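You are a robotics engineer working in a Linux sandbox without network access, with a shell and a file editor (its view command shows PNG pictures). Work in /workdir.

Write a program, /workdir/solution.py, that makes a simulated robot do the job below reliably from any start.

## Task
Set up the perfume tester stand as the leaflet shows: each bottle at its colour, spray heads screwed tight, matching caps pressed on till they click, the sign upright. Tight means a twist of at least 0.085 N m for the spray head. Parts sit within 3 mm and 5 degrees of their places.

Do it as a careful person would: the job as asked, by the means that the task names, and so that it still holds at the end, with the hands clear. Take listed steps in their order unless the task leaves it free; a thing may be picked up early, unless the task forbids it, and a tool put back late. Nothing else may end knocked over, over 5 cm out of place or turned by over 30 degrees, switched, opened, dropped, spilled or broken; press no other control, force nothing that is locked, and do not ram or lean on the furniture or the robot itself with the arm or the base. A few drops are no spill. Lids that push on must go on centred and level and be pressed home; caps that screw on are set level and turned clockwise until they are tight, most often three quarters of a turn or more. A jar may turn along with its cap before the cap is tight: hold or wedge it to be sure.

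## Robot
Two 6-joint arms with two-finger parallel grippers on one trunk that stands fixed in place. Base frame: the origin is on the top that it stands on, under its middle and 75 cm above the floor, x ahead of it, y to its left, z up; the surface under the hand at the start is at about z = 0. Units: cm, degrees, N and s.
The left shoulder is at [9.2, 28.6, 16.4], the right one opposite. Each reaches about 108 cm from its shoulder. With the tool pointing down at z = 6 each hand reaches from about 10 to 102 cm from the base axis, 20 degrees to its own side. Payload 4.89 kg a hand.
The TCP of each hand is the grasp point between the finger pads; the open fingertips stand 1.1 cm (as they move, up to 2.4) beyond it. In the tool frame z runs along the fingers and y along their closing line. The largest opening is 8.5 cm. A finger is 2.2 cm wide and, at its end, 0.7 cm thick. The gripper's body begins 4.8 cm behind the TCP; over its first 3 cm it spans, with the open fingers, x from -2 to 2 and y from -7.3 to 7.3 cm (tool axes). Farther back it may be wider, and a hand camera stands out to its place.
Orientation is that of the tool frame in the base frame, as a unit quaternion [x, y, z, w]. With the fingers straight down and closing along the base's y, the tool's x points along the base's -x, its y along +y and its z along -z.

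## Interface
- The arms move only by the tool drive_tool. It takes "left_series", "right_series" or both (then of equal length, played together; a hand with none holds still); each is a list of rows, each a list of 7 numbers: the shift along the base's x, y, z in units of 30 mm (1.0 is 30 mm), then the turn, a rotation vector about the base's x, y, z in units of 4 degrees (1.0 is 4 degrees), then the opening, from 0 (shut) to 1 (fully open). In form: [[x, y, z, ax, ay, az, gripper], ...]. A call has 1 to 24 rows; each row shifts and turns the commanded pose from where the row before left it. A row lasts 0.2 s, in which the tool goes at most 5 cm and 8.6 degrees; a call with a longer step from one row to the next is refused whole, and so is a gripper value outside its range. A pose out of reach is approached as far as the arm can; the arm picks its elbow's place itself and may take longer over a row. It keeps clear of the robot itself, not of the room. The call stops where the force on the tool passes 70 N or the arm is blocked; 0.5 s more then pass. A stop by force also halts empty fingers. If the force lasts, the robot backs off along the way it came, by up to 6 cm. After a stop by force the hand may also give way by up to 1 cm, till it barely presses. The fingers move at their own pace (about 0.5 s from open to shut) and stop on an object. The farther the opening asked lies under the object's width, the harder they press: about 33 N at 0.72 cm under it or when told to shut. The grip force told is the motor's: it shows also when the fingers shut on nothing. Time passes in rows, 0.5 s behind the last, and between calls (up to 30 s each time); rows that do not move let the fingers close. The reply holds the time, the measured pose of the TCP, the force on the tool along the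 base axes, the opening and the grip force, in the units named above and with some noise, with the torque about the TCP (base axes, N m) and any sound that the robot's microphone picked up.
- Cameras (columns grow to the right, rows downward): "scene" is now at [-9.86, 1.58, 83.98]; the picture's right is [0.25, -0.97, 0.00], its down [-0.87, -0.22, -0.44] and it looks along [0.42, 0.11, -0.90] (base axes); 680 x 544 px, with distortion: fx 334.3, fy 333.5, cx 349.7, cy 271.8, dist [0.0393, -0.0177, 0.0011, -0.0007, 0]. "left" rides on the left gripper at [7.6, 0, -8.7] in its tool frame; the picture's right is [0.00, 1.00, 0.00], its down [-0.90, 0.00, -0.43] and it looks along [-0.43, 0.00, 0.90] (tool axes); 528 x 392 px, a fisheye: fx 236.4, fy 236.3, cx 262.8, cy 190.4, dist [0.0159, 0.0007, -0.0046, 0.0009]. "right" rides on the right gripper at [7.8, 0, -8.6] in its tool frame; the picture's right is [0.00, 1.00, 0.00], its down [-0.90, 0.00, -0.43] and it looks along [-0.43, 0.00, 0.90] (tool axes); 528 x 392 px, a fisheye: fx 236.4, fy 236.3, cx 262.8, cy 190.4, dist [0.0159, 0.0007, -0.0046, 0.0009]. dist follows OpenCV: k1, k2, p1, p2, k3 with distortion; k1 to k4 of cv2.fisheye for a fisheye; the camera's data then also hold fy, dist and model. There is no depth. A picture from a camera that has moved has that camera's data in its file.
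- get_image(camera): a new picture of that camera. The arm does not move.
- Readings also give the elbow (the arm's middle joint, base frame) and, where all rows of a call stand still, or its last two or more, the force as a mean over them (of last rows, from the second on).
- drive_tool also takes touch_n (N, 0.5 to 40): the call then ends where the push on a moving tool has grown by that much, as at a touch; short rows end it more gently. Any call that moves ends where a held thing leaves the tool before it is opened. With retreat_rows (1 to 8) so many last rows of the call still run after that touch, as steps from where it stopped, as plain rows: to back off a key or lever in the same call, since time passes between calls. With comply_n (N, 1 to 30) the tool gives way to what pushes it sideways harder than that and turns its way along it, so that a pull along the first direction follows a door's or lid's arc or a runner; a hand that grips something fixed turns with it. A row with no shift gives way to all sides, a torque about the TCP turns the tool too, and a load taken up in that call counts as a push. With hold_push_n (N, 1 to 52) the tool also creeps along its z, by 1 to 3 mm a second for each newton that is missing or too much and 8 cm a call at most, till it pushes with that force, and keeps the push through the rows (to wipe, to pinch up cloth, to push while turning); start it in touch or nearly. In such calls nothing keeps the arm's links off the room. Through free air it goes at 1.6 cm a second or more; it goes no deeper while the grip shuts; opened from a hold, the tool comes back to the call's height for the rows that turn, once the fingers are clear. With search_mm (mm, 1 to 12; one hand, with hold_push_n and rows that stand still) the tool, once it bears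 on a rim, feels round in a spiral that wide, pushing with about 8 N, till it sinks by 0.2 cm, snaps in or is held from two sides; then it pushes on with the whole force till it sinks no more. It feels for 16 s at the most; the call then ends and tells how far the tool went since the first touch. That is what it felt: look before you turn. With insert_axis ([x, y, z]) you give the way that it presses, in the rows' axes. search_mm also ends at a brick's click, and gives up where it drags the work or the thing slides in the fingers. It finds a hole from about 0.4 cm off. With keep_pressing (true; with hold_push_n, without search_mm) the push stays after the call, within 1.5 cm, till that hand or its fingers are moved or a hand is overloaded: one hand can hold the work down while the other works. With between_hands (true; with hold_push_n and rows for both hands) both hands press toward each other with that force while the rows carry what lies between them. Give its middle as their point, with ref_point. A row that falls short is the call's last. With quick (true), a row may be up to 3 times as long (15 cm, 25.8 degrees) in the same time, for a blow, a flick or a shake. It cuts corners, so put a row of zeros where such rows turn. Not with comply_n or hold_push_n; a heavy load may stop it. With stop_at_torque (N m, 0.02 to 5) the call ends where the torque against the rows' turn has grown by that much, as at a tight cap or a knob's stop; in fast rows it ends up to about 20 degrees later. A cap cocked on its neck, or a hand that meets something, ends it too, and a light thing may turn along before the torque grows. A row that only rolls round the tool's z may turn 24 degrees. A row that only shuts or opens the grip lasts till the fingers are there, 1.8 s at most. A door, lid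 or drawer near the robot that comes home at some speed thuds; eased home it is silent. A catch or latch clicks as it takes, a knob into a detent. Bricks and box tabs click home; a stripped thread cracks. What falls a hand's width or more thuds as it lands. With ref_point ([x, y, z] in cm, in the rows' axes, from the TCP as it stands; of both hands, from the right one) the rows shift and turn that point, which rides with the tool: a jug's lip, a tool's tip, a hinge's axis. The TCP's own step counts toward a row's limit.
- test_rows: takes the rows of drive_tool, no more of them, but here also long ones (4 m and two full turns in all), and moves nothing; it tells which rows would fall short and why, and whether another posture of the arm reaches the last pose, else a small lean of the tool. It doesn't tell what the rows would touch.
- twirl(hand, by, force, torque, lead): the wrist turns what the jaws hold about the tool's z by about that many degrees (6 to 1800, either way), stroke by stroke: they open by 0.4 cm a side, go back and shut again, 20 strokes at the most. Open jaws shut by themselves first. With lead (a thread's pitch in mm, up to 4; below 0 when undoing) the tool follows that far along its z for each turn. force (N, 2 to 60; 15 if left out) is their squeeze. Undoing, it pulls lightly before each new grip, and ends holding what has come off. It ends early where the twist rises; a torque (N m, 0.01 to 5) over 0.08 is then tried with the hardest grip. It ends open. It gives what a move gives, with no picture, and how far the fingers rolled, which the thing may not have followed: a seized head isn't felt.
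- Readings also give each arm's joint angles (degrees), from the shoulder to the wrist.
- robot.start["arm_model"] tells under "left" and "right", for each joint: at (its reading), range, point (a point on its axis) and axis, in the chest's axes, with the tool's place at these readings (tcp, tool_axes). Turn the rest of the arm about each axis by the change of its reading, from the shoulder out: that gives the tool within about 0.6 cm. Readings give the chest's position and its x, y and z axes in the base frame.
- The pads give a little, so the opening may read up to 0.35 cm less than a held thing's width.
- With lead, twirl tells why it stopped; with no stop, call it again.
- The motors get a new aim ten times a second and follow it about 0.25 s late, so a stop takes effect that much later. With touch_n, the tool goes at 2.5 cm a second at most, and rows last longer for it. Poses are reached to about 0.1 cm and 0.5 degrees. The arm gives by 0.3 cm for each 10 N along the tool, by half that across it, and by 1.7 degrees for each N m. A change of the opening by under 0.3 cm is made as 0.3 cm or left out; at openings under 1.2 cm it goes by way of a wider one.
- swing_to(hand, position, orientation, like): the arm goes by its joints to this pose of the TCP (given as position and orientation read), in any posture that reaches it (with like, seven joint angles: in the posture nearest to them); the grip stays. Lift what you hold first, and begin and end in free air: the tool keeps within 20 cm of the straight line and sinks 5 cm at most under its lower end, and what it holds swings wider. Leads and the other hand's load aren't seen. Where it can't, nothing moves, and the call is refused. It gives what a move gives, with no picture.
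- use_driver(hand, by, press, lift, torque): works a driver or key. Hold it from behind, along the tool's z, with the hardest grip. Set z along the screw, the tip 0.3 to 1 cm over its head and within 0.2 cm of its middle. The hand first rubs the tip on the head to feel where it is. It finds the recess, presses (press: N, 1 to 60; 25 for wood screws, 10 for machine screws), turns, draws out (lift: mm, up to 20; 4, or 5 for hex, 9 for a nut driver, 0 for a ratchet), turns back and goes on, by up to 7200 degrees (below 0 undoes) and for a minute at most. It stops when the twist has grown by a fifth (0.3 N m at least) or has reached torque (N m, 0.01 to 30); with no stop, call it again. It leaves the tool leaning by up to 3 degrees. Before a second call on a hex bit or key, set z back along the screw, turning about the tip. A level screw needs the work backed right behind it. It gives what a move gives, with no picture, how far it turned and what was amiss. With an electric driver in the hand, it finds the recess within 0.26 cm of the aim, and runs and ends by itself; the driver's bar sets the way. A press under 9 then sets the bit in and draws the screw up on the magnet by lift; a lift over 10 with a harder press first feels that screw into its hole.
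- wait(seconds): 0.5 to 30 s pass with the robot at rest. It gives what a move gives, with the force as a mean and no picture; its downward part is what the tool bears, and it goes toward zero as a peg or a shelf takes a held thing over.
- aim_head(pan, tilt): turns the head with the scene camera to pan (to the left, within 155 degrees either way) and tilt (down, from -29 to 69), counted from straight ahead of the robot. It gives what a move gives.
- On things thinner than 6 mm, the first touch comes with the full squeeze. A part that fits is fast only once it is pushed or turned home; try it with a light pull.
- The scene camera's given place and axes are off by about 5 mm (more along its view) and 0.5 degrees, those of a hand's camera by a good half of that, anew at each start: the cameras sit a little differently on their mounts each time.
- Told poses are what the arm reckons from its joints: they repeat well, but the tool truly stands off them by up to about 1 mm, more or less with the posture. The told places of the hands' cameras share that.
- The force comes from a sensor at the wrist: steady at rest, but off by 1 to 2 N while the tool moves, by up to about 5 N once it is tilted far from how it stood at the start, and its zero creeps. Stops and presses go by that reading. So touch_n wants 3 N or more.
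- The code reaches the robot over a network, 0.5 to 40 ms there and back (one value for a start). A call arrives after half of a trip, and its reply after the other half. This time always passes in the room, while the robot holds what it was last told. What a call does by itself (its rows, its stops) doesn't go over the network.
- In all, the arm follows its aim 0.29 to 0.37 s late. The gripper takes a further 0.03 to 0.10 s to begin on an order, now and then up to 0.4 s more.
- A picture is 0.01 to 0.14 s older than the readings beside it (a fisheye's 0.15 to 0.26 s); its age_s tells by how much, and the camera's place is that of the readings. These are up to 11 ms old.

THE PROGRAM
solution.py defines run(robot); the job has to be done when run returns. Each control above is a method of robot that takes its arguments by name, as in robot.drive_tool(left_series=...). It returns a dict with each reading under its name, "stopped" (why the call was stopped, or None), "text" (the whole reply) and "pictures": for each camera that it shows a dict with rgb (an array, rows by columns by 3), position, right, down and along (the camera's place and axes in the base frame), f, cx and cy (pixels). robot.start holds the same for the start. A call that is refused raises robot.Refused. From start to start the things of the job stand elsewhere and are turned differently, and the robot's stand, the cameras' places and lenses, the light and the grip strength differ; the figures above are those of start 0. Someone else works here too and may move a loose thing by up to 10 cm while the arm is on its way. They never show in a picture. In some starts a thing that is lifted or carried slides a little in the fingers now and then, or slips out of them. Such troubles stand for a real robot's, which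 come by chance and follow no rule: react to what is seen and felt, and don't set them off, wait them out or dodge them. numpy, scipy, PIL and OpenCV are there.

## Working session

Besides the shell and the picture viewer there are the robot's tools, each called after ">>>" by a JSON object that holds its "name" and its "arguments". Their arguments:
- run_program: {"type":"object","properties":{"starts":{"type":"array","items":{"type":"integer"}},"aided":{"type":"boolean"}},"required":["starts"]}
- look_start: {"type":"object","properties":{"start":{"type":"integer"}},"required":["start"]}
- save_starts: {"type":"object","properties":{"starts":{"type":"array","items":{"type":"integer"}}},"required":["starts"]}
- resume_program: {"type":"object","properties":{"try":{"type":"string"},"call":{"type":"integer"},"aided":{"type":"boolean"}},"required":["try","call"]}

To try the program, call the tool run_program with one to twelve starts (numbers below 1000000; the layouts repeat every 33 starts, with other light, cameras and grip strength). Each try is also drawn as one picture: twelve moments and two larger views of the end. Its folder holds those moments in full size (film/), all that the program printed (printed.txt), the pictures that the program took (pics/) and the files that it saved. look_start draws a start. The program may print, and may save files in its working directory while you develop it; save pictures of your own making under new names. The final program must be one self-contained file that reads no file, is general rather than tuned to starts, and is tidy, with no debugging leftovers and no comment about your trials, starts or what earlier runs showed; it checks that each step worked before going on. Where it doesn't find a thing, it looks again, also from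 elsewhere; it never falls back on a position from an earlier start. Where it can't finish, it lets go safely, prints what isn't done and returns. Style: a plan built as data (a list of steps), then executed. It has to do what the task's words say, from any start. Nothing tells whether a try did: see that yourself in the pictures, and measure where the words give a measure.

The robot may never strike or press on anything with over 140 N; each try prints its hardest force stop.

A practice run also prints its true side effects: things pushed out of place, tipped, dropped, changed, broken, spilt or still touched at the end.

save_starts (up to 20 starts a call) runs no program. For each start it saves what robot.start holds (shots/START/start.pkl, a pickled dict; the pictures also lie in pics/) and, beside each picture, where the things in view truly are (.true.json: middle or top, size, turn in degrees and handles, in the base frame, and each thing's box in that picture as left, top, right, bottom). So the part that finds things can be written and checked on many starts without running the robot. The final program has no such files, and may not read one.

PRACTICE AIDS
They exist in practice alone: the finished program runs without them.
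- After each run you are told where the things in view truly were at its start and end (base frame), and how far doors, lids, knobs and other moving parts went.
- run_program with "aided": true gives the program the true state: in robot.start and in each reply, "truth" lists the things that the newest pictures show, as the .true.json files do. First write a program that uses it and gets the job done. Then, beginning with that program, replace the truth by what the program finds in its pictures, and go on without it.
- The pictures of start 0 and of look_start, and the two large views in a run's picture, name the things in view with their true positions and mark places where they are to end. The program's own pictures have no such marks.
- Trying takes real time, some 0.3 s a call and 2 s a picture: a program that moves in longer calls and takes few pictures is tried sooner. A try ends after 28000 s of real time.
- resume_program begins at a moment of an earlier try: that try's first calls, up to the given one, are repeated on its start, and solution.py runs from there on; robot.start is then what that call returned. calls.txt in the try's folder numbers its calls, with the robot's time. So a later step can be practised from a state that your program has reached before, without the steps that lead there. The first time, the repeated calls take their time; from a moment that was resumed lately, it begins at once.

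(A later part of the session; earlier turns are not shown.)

```bash
cd /workdir; ls; ls src dev runs; cat src/p1_geometry.py src/p2_shapes.py
```

```text
dev
pics
runs
shots
solution.py
src
start0
view
dev:
base0.py
base1.py
base2.py
cam0.py
layouts.py
m1.py
m2.py
m3.py
meas.py
mont.py
par.pkl
par2.pkl
par3.pkl
t_self.py

runs:
003_start0
004_start0
005_start0
006_start0

src:
p1_geometry.py
p2_shapes.py
p5_arm.py
"""Sets up the perfume tester stand: bottles, spray heads, caps and sign, in the leaflet's order.

The hand cameras find every thing by fitting its outline to the pictures.  A small planner picks
grasps and routes that keep clear of all that was seen; parts that lie awkwardly are first moved
or stood up.  Lengths are in cm, angles in degrees, and poses are 4 x 4 matrices in the base frame.
"""
from dataclasses import dataclass
from functools import lru_cache
from itertools import product

import cv2
import numpy as np
from scipy import ndimage
from scipy.spatial.transform import Rotation

X, Y, Z = np.eye(3)


class Setback(Exception):
    """A move or a check went wrong; the step can be tried again after a new look."""


# ---------------------------------------------------------------------------------- poses

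def unit(vectors):
    return vectors / (np.linalg.norm(vectors, axis=-1, keepdims=True) + 1e-12)


def shift(*offset):
    pose = np.eye(4)
    pose[:3, 3] = np.ravel(offset)
    return pose


def turn(axis, degrees):
    pose = np.eye(4)
    pose[:3, :3] = Rotation.from_rotvec(unit(np.asarray(axis, float)) * degrees, degrees=True).as_matrix()
    return pose


def turn_about(point, axis, degrees):
    return shift(point) @ turn(axis, degrees) @ shift(-np.asarray(point))


def turn_onto(source, target):
    """The shortest turn that takes one direction onto another."""
    axis = np.cross(source, target)
    return turn(axis if np.linalg.norm(axis) > 1e-9 else X, angle_between(source, target))


def inverse(pose):
    return np.linalg.inv(pose)


def to_world(pose, points):
    return points @ np.swapaxes(pose[..., :3, :3], -1, -2) + (pose[..., None, :3, 3] if pose.ndim > 2 else pose[:3, 3])


def to_local(pose, points):
    return (points - pose[:3, 3]) @ pose[:3, :3]


def angle_between(a, b):
    return np.degrees(np.arccos(np.clip((unit(a) * unit(b)).sum(-1), -1, 1)))


def turn_between(a, b):
    """The rotation vector, in the base frame, that takes pose a to pose b."""
    return Rotation.from_matrix(b[..., :3, :3] @ np.swapaxes(a[..., :3, :3], -1, -2)).as_rotvec(degrees=True)


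def tilt(pose):
    return angle_between(pose[..., :3, 2], Z)


def heading(vector):
    return np.degrees(np.arctan2(vector[1], vector[0]))


def pointing_down(position, yaw=0.0):
    """A tool pose with the fingers down; at yaw 0 the camera is on the side of the robot."""
    return shift(position) @ turn(Z, yaw) @ turn(Y, 180)


# ---------------------------------------------------------------------------------- shapes

COLOURS = ("pink", "yellow", "blue", "green")
BOTTLE_WIDTH, BOTTLE_SHOULDER, BOTTLE_HEIGHT = 3.6, 6.23, 7.6
CAP_WIDTH, CAP_HEIGHT = 3.27, 3.8
COLLAR_WIDTH, COLLAR_FOOT, COLLAR_TOP, HEAD_HEIGHT = 2.36, 4.57, 6.23, 7.6
SIGN_WIDTH, SIGN_THICKNESS, SIGN_HEIGHT = 12.0, 0.5, 15.0
STAND_TOP, POCKET_FLOOR, SLOT_FLOOR = 3.6, 1.2, 1.6
POCKET_PITCH, POCKET_ROW, LABEL_ROW, SLOT_ROW = 6.4, -1.2, -4.5, 4.4
BOARD_TOP, RACK_ROW, RACK_TOP, RACK_PITCH = 0.8, 4.3, 5.8, 7.2
HOLDER_ROW, HOLDER_MIDDLE, HOLDER_TOP = 10.5, 7.0, 2.6
LEAFLET_WIDTH, LEAFLET_HEIGHT, LEAFLET_LEAN = 42.0, 28.0, 20.0


class Shape:
    """Solids to keep clear of and edge samples to find in pictures, in a thing's own frame.

    An edge sample has a point, a tangent, the normals of its two faces, a radius of rounding, the
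    direction that leaves its paint, and the name of that paint ("own" is the thing's colour).
    """

    def __init__(self):
        self.solids, self._samples = [], []

    def edge(self, points, tangent, faces, outward, paint, radius=0.0):
        vectors = [np.broadcast_to(np.asarray(v, float), points.shape) for v in (points, tangent, *faces, outward)]
        self._samples.append((*vectors, np.full(len(points), radius), np.full(len(points), paint, object)))

    def line(self, a, b, faces, outward, paint, radius=0.0, spacing=0.45):
        count = int(np.clip(np.linalg.norm(b - a) / spacing, 1, 16))
        steps = (np.arange(count) + 0.5) / count
        self.edge(a + (b - a) * (0.04 + 0.92 * steps)[:, None], unit(b - a), faces, outward, paint, radius)

    def ring(self, centre, radius, paint, up=Z, rounding=0.0, flat=False):
        angles = np.linspace(0, 2 * np.pi, int(np.clip(16 * radius, 4, 24)), endpoint=False)
        radial = np.outer(np.cos(angles), X) + np.outer(np.sin(angles), Y)
        faces, outward = ((up, up), radial) if flat else ((up, radial), up + radial)
        self.edge(centre + radial * (radius - rounding) - up * rounding, np.cross(Z, radial), faces, outward, paint, rounding)

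    def patch(self, centre, u, v, paint):
        normal = unit(np.cross(u, v))
        for side, along in ((u, v), (-u, v), (v, u), (-v, u)):
            self.line(centre + side - along, centre + side + along, (normal, normal), unit(side), paint)

    def box(self, low, high, paint, rounding=0.0):
        centre, half = np.add(high, low) / 2, np.subtract(high, low) / 2
        self.solids.append((False, centre, half))
        for k, a, b in product(range(3), (1, -1), (1, -1)):
            along, first, second = np.roll(np.eye(3), -k, axis=0) * [[1], [a], [b]]
            middle, reach = centre + (first + second) * (half - rounding), along * (half - rounding)
            self.line(middle - reach, middle + reach, (first, second), first + second, paint, rounding)

    def cylinder(self, low, high, radius, paint, ends=(-1, 1), rounding=0.0):
        self.solids.append((True, Z * (low + high) / 2, np.array([radius, radius, (high - low) / 2])))
        for side in (1, -1):
            self.line(Z * low, Z * high, (0 * Z, 0 * Z), 0 * Z, paint, side * radius, spacing=0.3)
        for end in ends:
            self.ring(Z * (high if end > 0 else low), radius, paint, Z * end, rounding if end > 0 else 0.0)

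    def finished(self):
        (self.points, self.tangents, self.first, self.second, self.outward,
         self.radii, self.paints) = (np.concatenate(column) for column in zip(*self._samples))
        corners = np.array([c + s * h for _, c, h in self.solids for s in (1, -1)])
        self.centre = (corners.max(0) + corners.min(0)) / 2
        self.reach = np.linalg.norm(corners.max(0) - self.centre)
        return self

    def distance(self, points):
        """Signed distance from points of the own frame to the solids."""
        nearest = np.inf
        for is_round, centre, half in self.solids:
            x, y, z = np.moveaxis(np.abs(points - centre), -1, 0)
            gaps = (np.hypot(x, y) - half[0], z - half[2]) if is_round else (x - half[0], y - half[1], z - half[2])
            outside = np.sqrt(sum(np.maximum(gap, 0) ** 2 for gap in gaps))
            nearest = np.minimum(nearest, outside + np.minimum(np.maximum.reduce(gaps), 0))
        return nearest

    def hides(self, points, eye, grow):
        """Which points have one of the solids, grown by so much, between them and the eye."""
        length = np.linalg.norm(eye - points, axis=1)
        way = (eye - points) / length[:, None] + 1e-9
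        hidden = np.zeros(len(points), bool)
        for is_round, centre, half in self.solids:
            start, half = points - centre, half + grow
            a, b = (-half - start) / way, (half - start) / way
            enter, leave = np.minimum(a, b).max(1), np.maximum(a, b).min(1)
            if is_round:
                square, mixed = (way[:, :2] ** 2).sum(1), (start[:, :2] * way[:, :2]).sum(1)
                root = np.sqrt(np.maximum(mixed ** 2 - square * ((start[:, :2] ** 2).sum(1) - half[0] ** 2), 0))
                enter, leave = np.maximum(enter, (-mixed - root) / square), np.minimum(leave, (root - mixed) / square)
            hidden |= (leave > enter) & (leave > 0.15) & (enter < length)
        return hidden


def pocket_x(colour):
    return (COLOURS.index(colour) - 1.5) * POCKET_PITCH


def bottle_shape():
    shape, half = Shape(), BOTTLE_WIDTH / 2
    shape.box((-half, -half, 0), (half, half, BOTTLE_SHOULDER), "own", rounding=0.32)
    shape.cylinder(BOTTLE_SHOULDER, BOTTLE_HEIGHT, 0.88, "own", ends=(1,), rounding=0.05)
    shape.ring(Z * BOTTLE_HEIGHT, 0.57, "dark", flat=True)
    for face in (X, -X, Y, -Y):
        shape.patch(face * half + Z * 4.25, np.cross(Z, face) * 1.41, Z * 1.13, "label")
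    return shape.finished()


def cap_shape():
    shape = Shape()
    shape.cylinder(0, CAP_HEIGHT, CAP_WIDTH / 2, "own", rounding=0.19)
    return shape.finished()


def head_shape():
    shape = Shape()
    shape.cylinder(0, COLLAR_FOOT, 0.16, "grey", ends=(-1,))
    shape.cylinder(COLLAR_FOOT, COLLAR_TOP, COLLAR_WIDTH / 2, "chrome")
    shape.cylinder(COLLAR_TOP, HEAD_HEIGHT, 0.69, "grey", ends=(1,), rounding=0.07)
    return shape.finished()


def sign_shape():
    shape, half = Shape(), np.array([SIGN_WIDTH, SIGN_THICKNESS, 0]) / 2
    shape.box(-half, half + Z * SIGN_HEIGHT, "grey")
    for face in (Y, -Y):
        shape.patch(face * half + Z * 13.53, np.cross(Z, face) * 5.77, Z * 1.25, "dark")
    return shape.finished()


def stand_shape():
    shape = Shape()
    shape.box((-13.5, -5.8, 0), (13.5, 5.8, STAND_TOP), "grey")
    for colour in COLOURS:
        shape.patch(np.array([pocket_x(colour), POCKET_ROW, STAND_TOP]), X * 1.87, Y * 1.87, "dark")
        shape.patch(np.array([pocket_x(colour), LABEL_ROW, STAND_TOP]), X * 2.49, Y * 0.89, colour)
    shape.patch(np.array([0, SLOT_ROW, STAND_TOP]), X * 6.05, Y * 0.29, "dark")
    return shape.finished()


def board_shape():
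    shape = Shape()
    shape.box((-12.5, -14.5, 0), (12.5, 14.5, BOARD_TOP), "wood")
    shape.box((RACK_ROW - 1.3, -13.5, BOARD_TOP), (RACK_ROW + 1.3, 13.5, RACK_TOP), "wood")
    shape.box((HOLDER_ROW - 1.1, HOLDER_MIDDLE - 7, BOARD_TOP), (HOLDER_ROW + 1.1, HOLDER_MIDDLE + 7, HOLDER_TOP), "wood")
    for k in range(4):
        shape.ring(np.array([RACK_ROW, (k - 1.5) * RACK_PITCH, RACK_TOP]), 0.41, "dark", flat=True)
    return shape.finished()


def leaflet_shape():
    shape = Shape()
    shape.box((0, -LEAFLET_WIDTH / 2, 0), (0.4, LEAFLET_WIDTH / 2, LEAFLET_HEIGHT), "grey")
    return shape.finished()


def mast_shape():
    shape = Shape()
    shape.cylinder(0, 90, 6.0, "dark")
    return shape.finished()


SHAPES = {"bottle": bottle_shape(), "cap": cap_shape(), "head": head_shape(), "sign": sign_shape(),
          "stand": stand_shape(), "board": board_shape(), "leaflet": leaflet_shape(), "mast": mast_shape()}


@dataclass(eq=False)
class Thing:
    """Something in the room.  Its frame has z along its axis and the origin in the middle of its foot."""
    kind: str
    pose: np.ndarray
    colour: str = None

    @property
    def shape(self):
        return SHAPES[self.kind]

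    @property
    def centre(self):
        return to_world(self.pose, self.shape.centre)

    def at(self, pose):
        return Thing(self.kind, pose, self.colour)

    def distance(self, points):
        return self.shape.distance(to_local(self.pose, points))

    def hides(self, points, eye, grow=-0.04):
        return self.shape.hides(to_local(self.pose, points), to_local(self.pose, eye), grow)

    def __str__(self):
        name = "spray head" if self.kind == "head" else self.kind
        return f"{self.colour} {name}" if self.colour else name


@lru_cache
def hull_points(kind):
    """Points on the surface of a part, to keep it clear of other things while it is carried."""
    points = []
    for is_round, centre, half in SHAPES[kind].solids:
        axes = [np.linspace(-1, 1, int(np.ceil(2 * h / 1.3)) + 1) for h in half]
        if is_round:
            grid = [(np.cos(a), np.sin(a), z) for a in np.arange(8) * np.pi / 4 for z in axes[2]]
        else:
            grid = [p for p in product(*axes) if np.abs(p).max() == 1]
        points.append(centre + half * np.array(grid))
    return np.concatenate(points)
```

```bash
cd /workdir; cat src/p5_arm.py; cat dev/base2.py; cat dev/layouts.py dev/mont.py dev/cam0.py
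```

```text
# ---------------------------------------------------------------------------------- arm model

FULL_OPENING = 8.5


def fingertip(width):
    """How far beyond the TCP the fingertips stand at this opening; they travel on an arc."""
    return np.sqrt(5.75 ** 2 - (width / 2 - 0.57) ** 2) - 3.3


def between(a, b, count):
    return [np.add(a, np.subtract(b, a) * step) for step in np.linspace(0, 1, count)]


@lru_cache
def gripper_balls(width):
    """Rows of (x, y, z, radius) in the tool frame that cover the gripper and its camera."""
    half, tip = width / 2, fingertip(width)
    swing = np.arctan2(tip + 3.3, half - 0.57) - np.radians(49.9)
    crank = (3.06 + 3.15 * np.cos(swing) + 0.4 * np.sin(swing), -8.35 + 3.15 * np.sin(swing) - 0.4 * np.cos(swing))
    finger = [(x, half + y, tip - z, 0) for x, y, z in product((-1.1, -0.37, 0.37, 1.1), (0, 0.75), (0, 0.7, 1.6, 2.6, 3.7))]
    finger += [(x, half + 1.0, tip - z, 0.36) for x, z in product((-0.4, 0.4), (0.9, 1.8, 2.7, 3.6))]
    for x in (-0.8, 0.8):
        finger += between((x, half + 0.75, tip - 4.35, 0.6), (x, half + 1.7, tip - 4.5, 0.6), 2)
        finger += between((x, half + 2.5, tip - 4.8, 0.7), (x, *crank, 0.8), 5)
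        finger += between((1.85 * x, 1.32, -7.6, 0.55), (1.85 * x, 0.75 * half + 0.9, tip - 5.9, 0.55), 4)
    finger += [(0, 2.7, -8.2, 1.6), (0, 1.0, -6.3, 1.6), (-4.8, 1.0, -9.0, 1.1), (-4.8, 1.0, -11.0, 1.1),
               (7.3, 0.7, -9.7, 1.3), (8.4, 0.7, -9.0, 1.2), (8.8, 0.7, -10.2, 1.3), (5.2, 0.4, -11.4, 0.8)]
    body = [(2.9 * np.cos(a), 2.9 * np.sin(a), -11.0, 1.0) for a in np.arange(12) * np.pi / 6]
    body += [(0, 0, -z, 3.95) for z in (13.5, 16, 18.5, 21)]
    return np.vstack([finger, np.multiply(finger, (1, -1, 1, 1)), body])


def balls_along(a, b, radius, count):
    """Balls along the line from a to b, for many such lines at once."""
    centres = a[:, None] + (b - a)[:, None] * np.linspace(0, 1, count)[:, None]
    return np.concatenate([centres, np.full((len(a), count, 1), radius)], axis=2)


def gap_to_rod(balls, a, b, radius):
    """The smallest gap between each set of balls and its rod from a to b."""
    offsets, rod = balls[..., :3] - a[:, None], (b - a)[:, None]
    along = np.clip((offsets * rod).sum(-1) / (rod ** 2).sum(-1), 0, 1)
    return (np.linalg.norm(offsets - along[..., None] * rod, axis=-1) - balls[..., 3]).min(1) - radius


class Arm:
    """Closed-form kinematics of one arm, elbow up, for many tool poses at once."""

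    def __init__(self, name, start):
        model = start["arm_model"][name]
        base, shoulder, _, elbow, wrist, fork, flange = np.array(model["point"])
        across, roll = np.array(model["axis"])[[1, 5]]
        self.side = 1 if name == "left" else -1
        self.base = base + start["chest position"]
        self.limits = np.delete(np.array(model["range"]), 2, axis=0)
        self.upper, self.fore = (np.linalg.norm(np.cross(link, across)) for link in (elbow - shoulder, wrist - elbow))
        self.offset, self.link = abs((fork - base) @ across), abs((flange - fork) @ roll)
        self.tool = np.linalg.norm(np.cross(model["tcp"] - fork, roll))

    def solve(self, poses):
        """Joint angles (NaN out of reach), and the directions and points that lay the arm out."""
        tool_x, tool_z = poses[:, :3, 0], poses[:, :3, 2]
        wrist = poses[:, :3, 3] - self.tool * tool_z - self.base
        with np.errstate(invalid="ignore"):
            bearing = np.arctan2(wrist[:, 1], wrist[:, 0]) + self.side * np.arcsin(self.offset / np.hypot(*wrist[:, :2].T))
            ahead = np.outer(np.cos(bearing), X) + np.outer(np.sin(bearing), Y)
            across = np.cross(Z, ahead)
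            link = unit(np.cross(tool_z, across))
            fork = wrist - self.link * link
            out, up = (fork * ahead).sum(1), fork[:, 2]
            bend = np.arccos((out ** 2 + up ** 2 - self.upper ** 2 - self.fore ** 2) / (2 * self.upper * self.fore))
        lean = np.arctan2(out, up) - np.arctan2(self.fore * np.sin(bend), self.upper + self.fore * np.cos(bend))
        joints = np.degrees(np.stack([
            -self.side * bearing, lean, bend, lean + bend + np.arctan2(link[:, 2], (link * ahead).sum(1)),
            np.pi / 2 + self.side * np.arcsin(np.clip((tool_z * across).sum(1), -1, 1)),
            self.side * np.arctan2((np.cross(link, tool_x) * tool_z).sum(1), -(link * tool_x).sum(1))], axis=1))
        elbow = self.upper * (ahead * np.sin(lean)[:, None] + np.outer(np.cos(lean), Z))
        return joints, -self.side * across, self.base + elbow, self.base + fork, self.base + wrist

    def joints(self, poses):
        return self.solve(poses)[0]

    def body(self, poses, width):
        """Balls that cover gripper and arm at each pose, and whether the arm can take that pose."""
        joints, inward, elbow, fork, wrist = self.solve(poses)
        base, local = np.broadcast_to(self.base, elbow.shape), gripper_balls(round(width, 1))
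        gripper = np.concatenate([to_world(poses, local[:, :3]), np.broadcast_to(local[:, 3:], (len(poses), len(local), 1))], axis=2)
        knuckle, shoulder = fork - self.offset * inward, base + 13.8 * inward
        wrists = np.concatenate([balls_along(knuckle - inward, fork, 4.5, 5), balls_along(fork, wrist, 4.5, 4),
                                 balls_along(wrist, wrist - 2 * poses[:, :3, 2], 4.5, 2)], axis=1)
        rods = [(base - 14 * Z, base + 2 * Z, 6.5, 4), (base + 4 * inward, base + 15.8 * inward, 6.2, 4),
                (shoulder, elbow + 13.8 * inward, 5.2, 10), (elbow + 2 * inward, elbow + 14 * inward, 6.0, 4),
                (elbow, knuckle, 4.3, 10)]
        bulk = gripper[:, local[:, 3] > 0.65]
        gaps = [gap_to_rod(np.concatenate([bulk, wrists], axis=1), *rod[:3]) for rod in rods[:3]]
        gaps += [gap_to_rod(bulk, *rods[4][:3]), gap_to_rod(bulk, knuckle, fork, 4.3)]
        usable = ((joints > self.limits[:, 0] + 4) & (joints < self.limits[:, 1] - 3)).all(1)
        usable &= (joints[:, 2] > 12) & (np.abs(joints[:, 4] - 90) < 68) & (np.min(gaps, axis=0) > SELF_GAP)
        return np.concatenate([gripper, wrists] + [balls_along(*rod) for rod in rods], axis=1), usable


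import numpy as np, pickle, time
from scipy.spatial.transform import Rotation as Rot
A=np.array
def down(yaw=0,lean=0,laz=0):
    R=Rot.from_euler('z',yaw,degrees=True).as_matrix()@np.diag([-1.,1,-1])
    ax=np.array([-np.sin(np.radians(laz)),np.cos(np.radians(laz)),0])
    return Rot.from_rotvec(ax*np.radians(lean)).as_matrix()@R
def ik(h,R,p):
    s=1 if h=='left' else -1; B=A([6,42*s,16.39]); z=R[:,2]; W=p-24.2*z-B
    ph=np.arctan2(W[1],W[0])+s*np.arcsin(13.4/np.hypot(*W[:2])); n=A([-np.sin(ph),np.cos(ph),0]); e=np.cross(z,n); e/=np.linalg.norm(e)
    return np.degrees(np.arctan2(np.cross(-e,R[:,0])@-z,-e@R[:,0]))
class Bot:
    def __init__(s,robot):
        s.r=robot; s.last=robot.start; s.grip={'left':1.0,'right':1.0}; s.log=[]; s.t0=time.time()
    def pose(s,h): return A(s.last[h+'_position'],float),Rot.from_quat(s.last[h+'_orientation']).as_matrix()
    def show(s,h,tag=''):
        r=s.last; keys={'time','stopped','text','truth','pictures','chest position','chest axes','head pan, tilt'}
        ex=[l[:110] for l in r['text'].split('\n') if not l.startswith(('left','right','time','chest','head pan'))]
        print(tag,'t',r['time'],r[h+'_position'],(Rot.from_matrix(s.pose(h)[1]@np.diag([-1.,1,-1])).as_euler('zxy',degrees=True)).round(1),'F',r[h+'_force'],'T',r[h+'_torque'],'w',r[h+'_width'],r[h+'_grip_force'],ex,'wall',round(time.time()-s.t0),[k for k in r if k not in keys and not k.startswith(('left','right'))])
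    def drive(s,h,rows,**kw):
        for i in range(0,len(rows),24):
            s.last=s.r.drive_tool(**{h+'_series':[[float(x) for x in r] for r in rows[i:i+24]]},**kw)
            if s.last['stopped']: break
        return s.last
    def move(s,h,p,R=None,g=None,step=4.0,astep=7.0,still=0,**kw):
        p0,R0=s.pose(h); p=A(p,float)
        if R is None: R=R0
        if g is not None: s.grip[h]=g
        d=p-p0; ax=np.cross(R0[:,2],R[:,2]); an=np.arctan2(np.linalg.norm(ax),R0[:,2]@R[:,2]); ax=ax/(np.linalg.norm(ax)+1e-12)*an
        a0,a1=ik(h,R0,p0),ik(h,R,p)
        if abs(a1)>174: print('LIMIT',a1)
        def at(u):
            Q=Rot.from_rotvec(ax*u).as_matrix()@R0; P=p0+d*u
            return Q@Rot.from_euler('z',ik(h,Q,P)-(a0+(a1-a0)*u),degrees=True).as_matrix()
        n=max(1,int(np.ceil(np.linalg.norm(d)/step)))
        while 1:
            Q=[at(k/n) for k in range(n+1)]; rv=[Rot.from_matrix(b@a.T).as_rotvec(degrees=True) for a,b in zip(Q,Q[1:])]
            if np.linalg.norm(rv,axis=1).max()<astep and (n>1 or abs(a1-a0)<90): break
            n+=1
        return s.drive(h,[list(d/n/3)+list(r/4)+[s.grip[h]] for r in rv]+[[0]*6+[s.grip[h]]]*still,**kw)
    def hold(s,h,n=2,g=None,**kw):
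        if g is not None: s.grip[h]=g
        return s.drive(h,[[0]*6+[s.grip[h]]]*n,**kw)
    def snap(s,cam,tag='',names=()):
        r=s.r.get_image(camera=cam); s.log.append((s.last,cam,r))
        for t in r.get('truth',[]):
            if any(n in t['name'] for n in names): print('   truth',len(s.log)-1,t['name'],t['centre'],t['yaw'],t['tilt'],t['foot_top_z'])
        return r
import json,pickle,sys
def things(i):
    out={}
    for c in ['scene','left','right']:
        d=json.load(open(f'/workdir/shots/{i}/pics/000_{c}.true.json'))
        for t in d['things']:
            out[(t['name'],tuple(t['centre']))]=t
    return list(out.values())
if __name__=='__main__':
  for i in range(33):
    T=things(i)
    def f(t): return f"({t['centre'][0]:.0f},{t['centre'][1]:.0f},{t['centre'][2]:.1f}|{t['yaw']:.0f},{t['tilt']})"
    s=f"{i} S"+''.join(f(t) for t in T if t['name']=='tester stand')
    s+=' B'+''.join(t['name'][0]+f(t) for t in T if t['name'].endswith('tester') and (t['tilt']>0 or t['centre'][2]!=4.6))+f"n{sum(t['name'].endswith('tester') for t in T)}"
    s+=' C'+''.join(t['name'][0]+f(t) for t in T if t['name'].endswith('cap') and (t['tilt']>0 or t['centre'][2]!=2.7))+f"n{sum(t['name'].endswith('cap') for t in T)}"
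    s+=' H'+''.join(f(t) for t in T if t['name']=='spray head' and t['tilt']>0)+f"n{sum(t['name']=='spray head' for t in T)}"
    s+=' G'+''.join(f(t) for t in T if t['name']=='scent sign')
    s+=' L'+''.join(f(t) for t in T if 'leaflet' in t['name'])+' P'+''.join(f(t) for t in T if 'board' in t['name'])
    print(s)
  print({t['name'] for i in range(33) for t in things(i)})
import cv2,sys,numpy as np
def mont(ims,cols=2,s=2.0,out='/workdir/view/a.png'):
    ims=[cv2.resize(i,None,fx=s,fy=s,interpolation=cv2.INTER_CUBIC) if s!=1 else i for i in ims]
    H=max(i.shape[0] for i in ims); W=max(i.shape[1] for i in ims)
    rows=(len(ims)+cols-1)//cols
    o=np.zeros((rows*H,cols*W,3),np.uint8)
    for k,i in enumerate(ims): o[k//cols*H:k//cols*H+i.shape[0],k%cols*W:k%cols*W+i.shape[1]]=i
    cv2.imwrite(out,o)
import numpy as np, cv2, pickle
from scipy.spatial.transform import Rotation as Rot
class V:
    def __init__(s,p,d=np.zeros(6)):
        s.p=p; s.rgb=p['rgb']; s.R0=np.column_stack([p['right'],p['down'],p['along']]); s.t0=np.array(p['position'],float); s.set(d)
    def set(s,d):
        s.R=s.R0@Rot.from_rotvec(d[3:],degrees=True).as_matrix(); s.t=s.t0+s.R0@d[:3]
    def proj(s,X):
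        c=(np.asarray(X,float)-s.t)@s.R; p=s.p; k=p['dist']
        r=np.hypot(c[...,0],c[...,1])+1e-12; th=np.arctan2(r,c[...,2]); t2=th*th
        g=th*(1+t2*(k[0]+t2*(k[1]+t2*(k[2]+t2*k[3]))))/r
        return np.stack([p['f']*g*c[...,0]+p['cx'],p['fy']*g*c[...,1]+p['cy']],-1)
    def ray(s,uv):
        p=s.p;k=p['dist']; uv=np.asarray(uv,float); x=(uv[...,0]-p['cx'])/p['f']; y=(uv[...,1]-p['cy'])/p['fy']; d=np.hypot(x,y)+1e-12; th=d.copy()
        for _ in range(6):
            t2=th*th; th=d/(1+t2*(k[0]+t2*(k[1]+t2*(k[2]+t2*k[3]))))
        return np.stack([np.sin(th)*x/d,np.sin(th)*y/d,np.cos(th)],-1)@s.R.T
    def rect(s,o,a,b,ra,rb,ppc=30,grid=True):
        A=np.arange(ra[0],ra[1],1/ppc);B=np.arange(rb[0],rb[1],1/ppc)
        X=np.array(o,float)+A[None,:,None]*np.array(a)+B[:,None,None]*np.array(b)
        uv=s.proj(X).astype(np.float32); im=cv2.remap(s.rgb[:,:,::-1].copy(),uv[...,0],uv[...,1],cv2.INTER_CUBIC)
        if grid:
            for g in range(int(np.ceil(ra[0])),int(ra[1])+1):
                x=int(round((g-ra[0])*ppc))
                for h in range(int(np.ceil(rb[0])),int(rb[1])+1):
                    y=int(round((h-rb[0])*ppc)); cv2.circle(im,(x,y),1,(0,0,255),-1)
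                cv2.putText(im,str(g),(x-7,12),0,0.4,(255,255,255),1)
            for h in range(int(np.ceil(rb[0])),int(rb[1])+1): cv2.putText(im,str(h),(0,int((h-rb[0])*ppc)+4),0,0.4,(255,255,255),1)
        return im
def sift_cal(views):
    from scipy.optimize import least_squares
    sf=cv2.SIFT_create(contrastThreshold=0.02,enable_precise_upscale=True); F=[]
    for v in views:
        k,d=sf.detectAndCompute(cv2.cvtColor(v.rgb,cv2.COLOR_RGB2GRAY),None); F.append((np.array([x.pt for x in k]),d))
    M=[]
    for i in range(len(views)):
        for j in range(i):
            if np.linalg.norm(views[i].t-views[j].t)<3: continue
            m=[a for a,b in cv2.BFMatcher().knnMatch(F[i][1],F[j][1],k=2) if a.distance<0.7*b.distance]
            a=F[i][0][[x.queryIdx for x in m]];b=F[j][0][[x.trainIdx for x in m]]
            if len(a)<3: continue
            ok=np.linalg.norm(a-b,axis=1)>4
            M.append((i,j,a[ok],b[ok]))
    def res(d):
        for v in views: v.set(d)
        o=[]
        for i,j,a,b in M:
            ra,rb=views[i].ray(a),views[j].ray(b); t=views[i].t-views[j].t; t/=np.linalg.norm(t)
            e=np.cross(ra,rb)@t; o.append(236*e/np.sqrt((np.cross(ra,t)**2).sum(1)+(np.cross(rb,t)**2).sum(1)))
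        return np.concatenate(o)
    s=least_squares(res,np.zeros(6),loss='cauchy',f_scale=1.0); s=least_squares(res,s.x,loss='cauchy',f_scale=0.3)
    r=res(s.x); print('n',len(r),'med',np.median(abs(r)),'d',s.x.round(3),'sd',(0.3*np.sqrt(np.diag(np.linalg.inv(s.jac.T@s.jac)))).round(3)); return s.x
```

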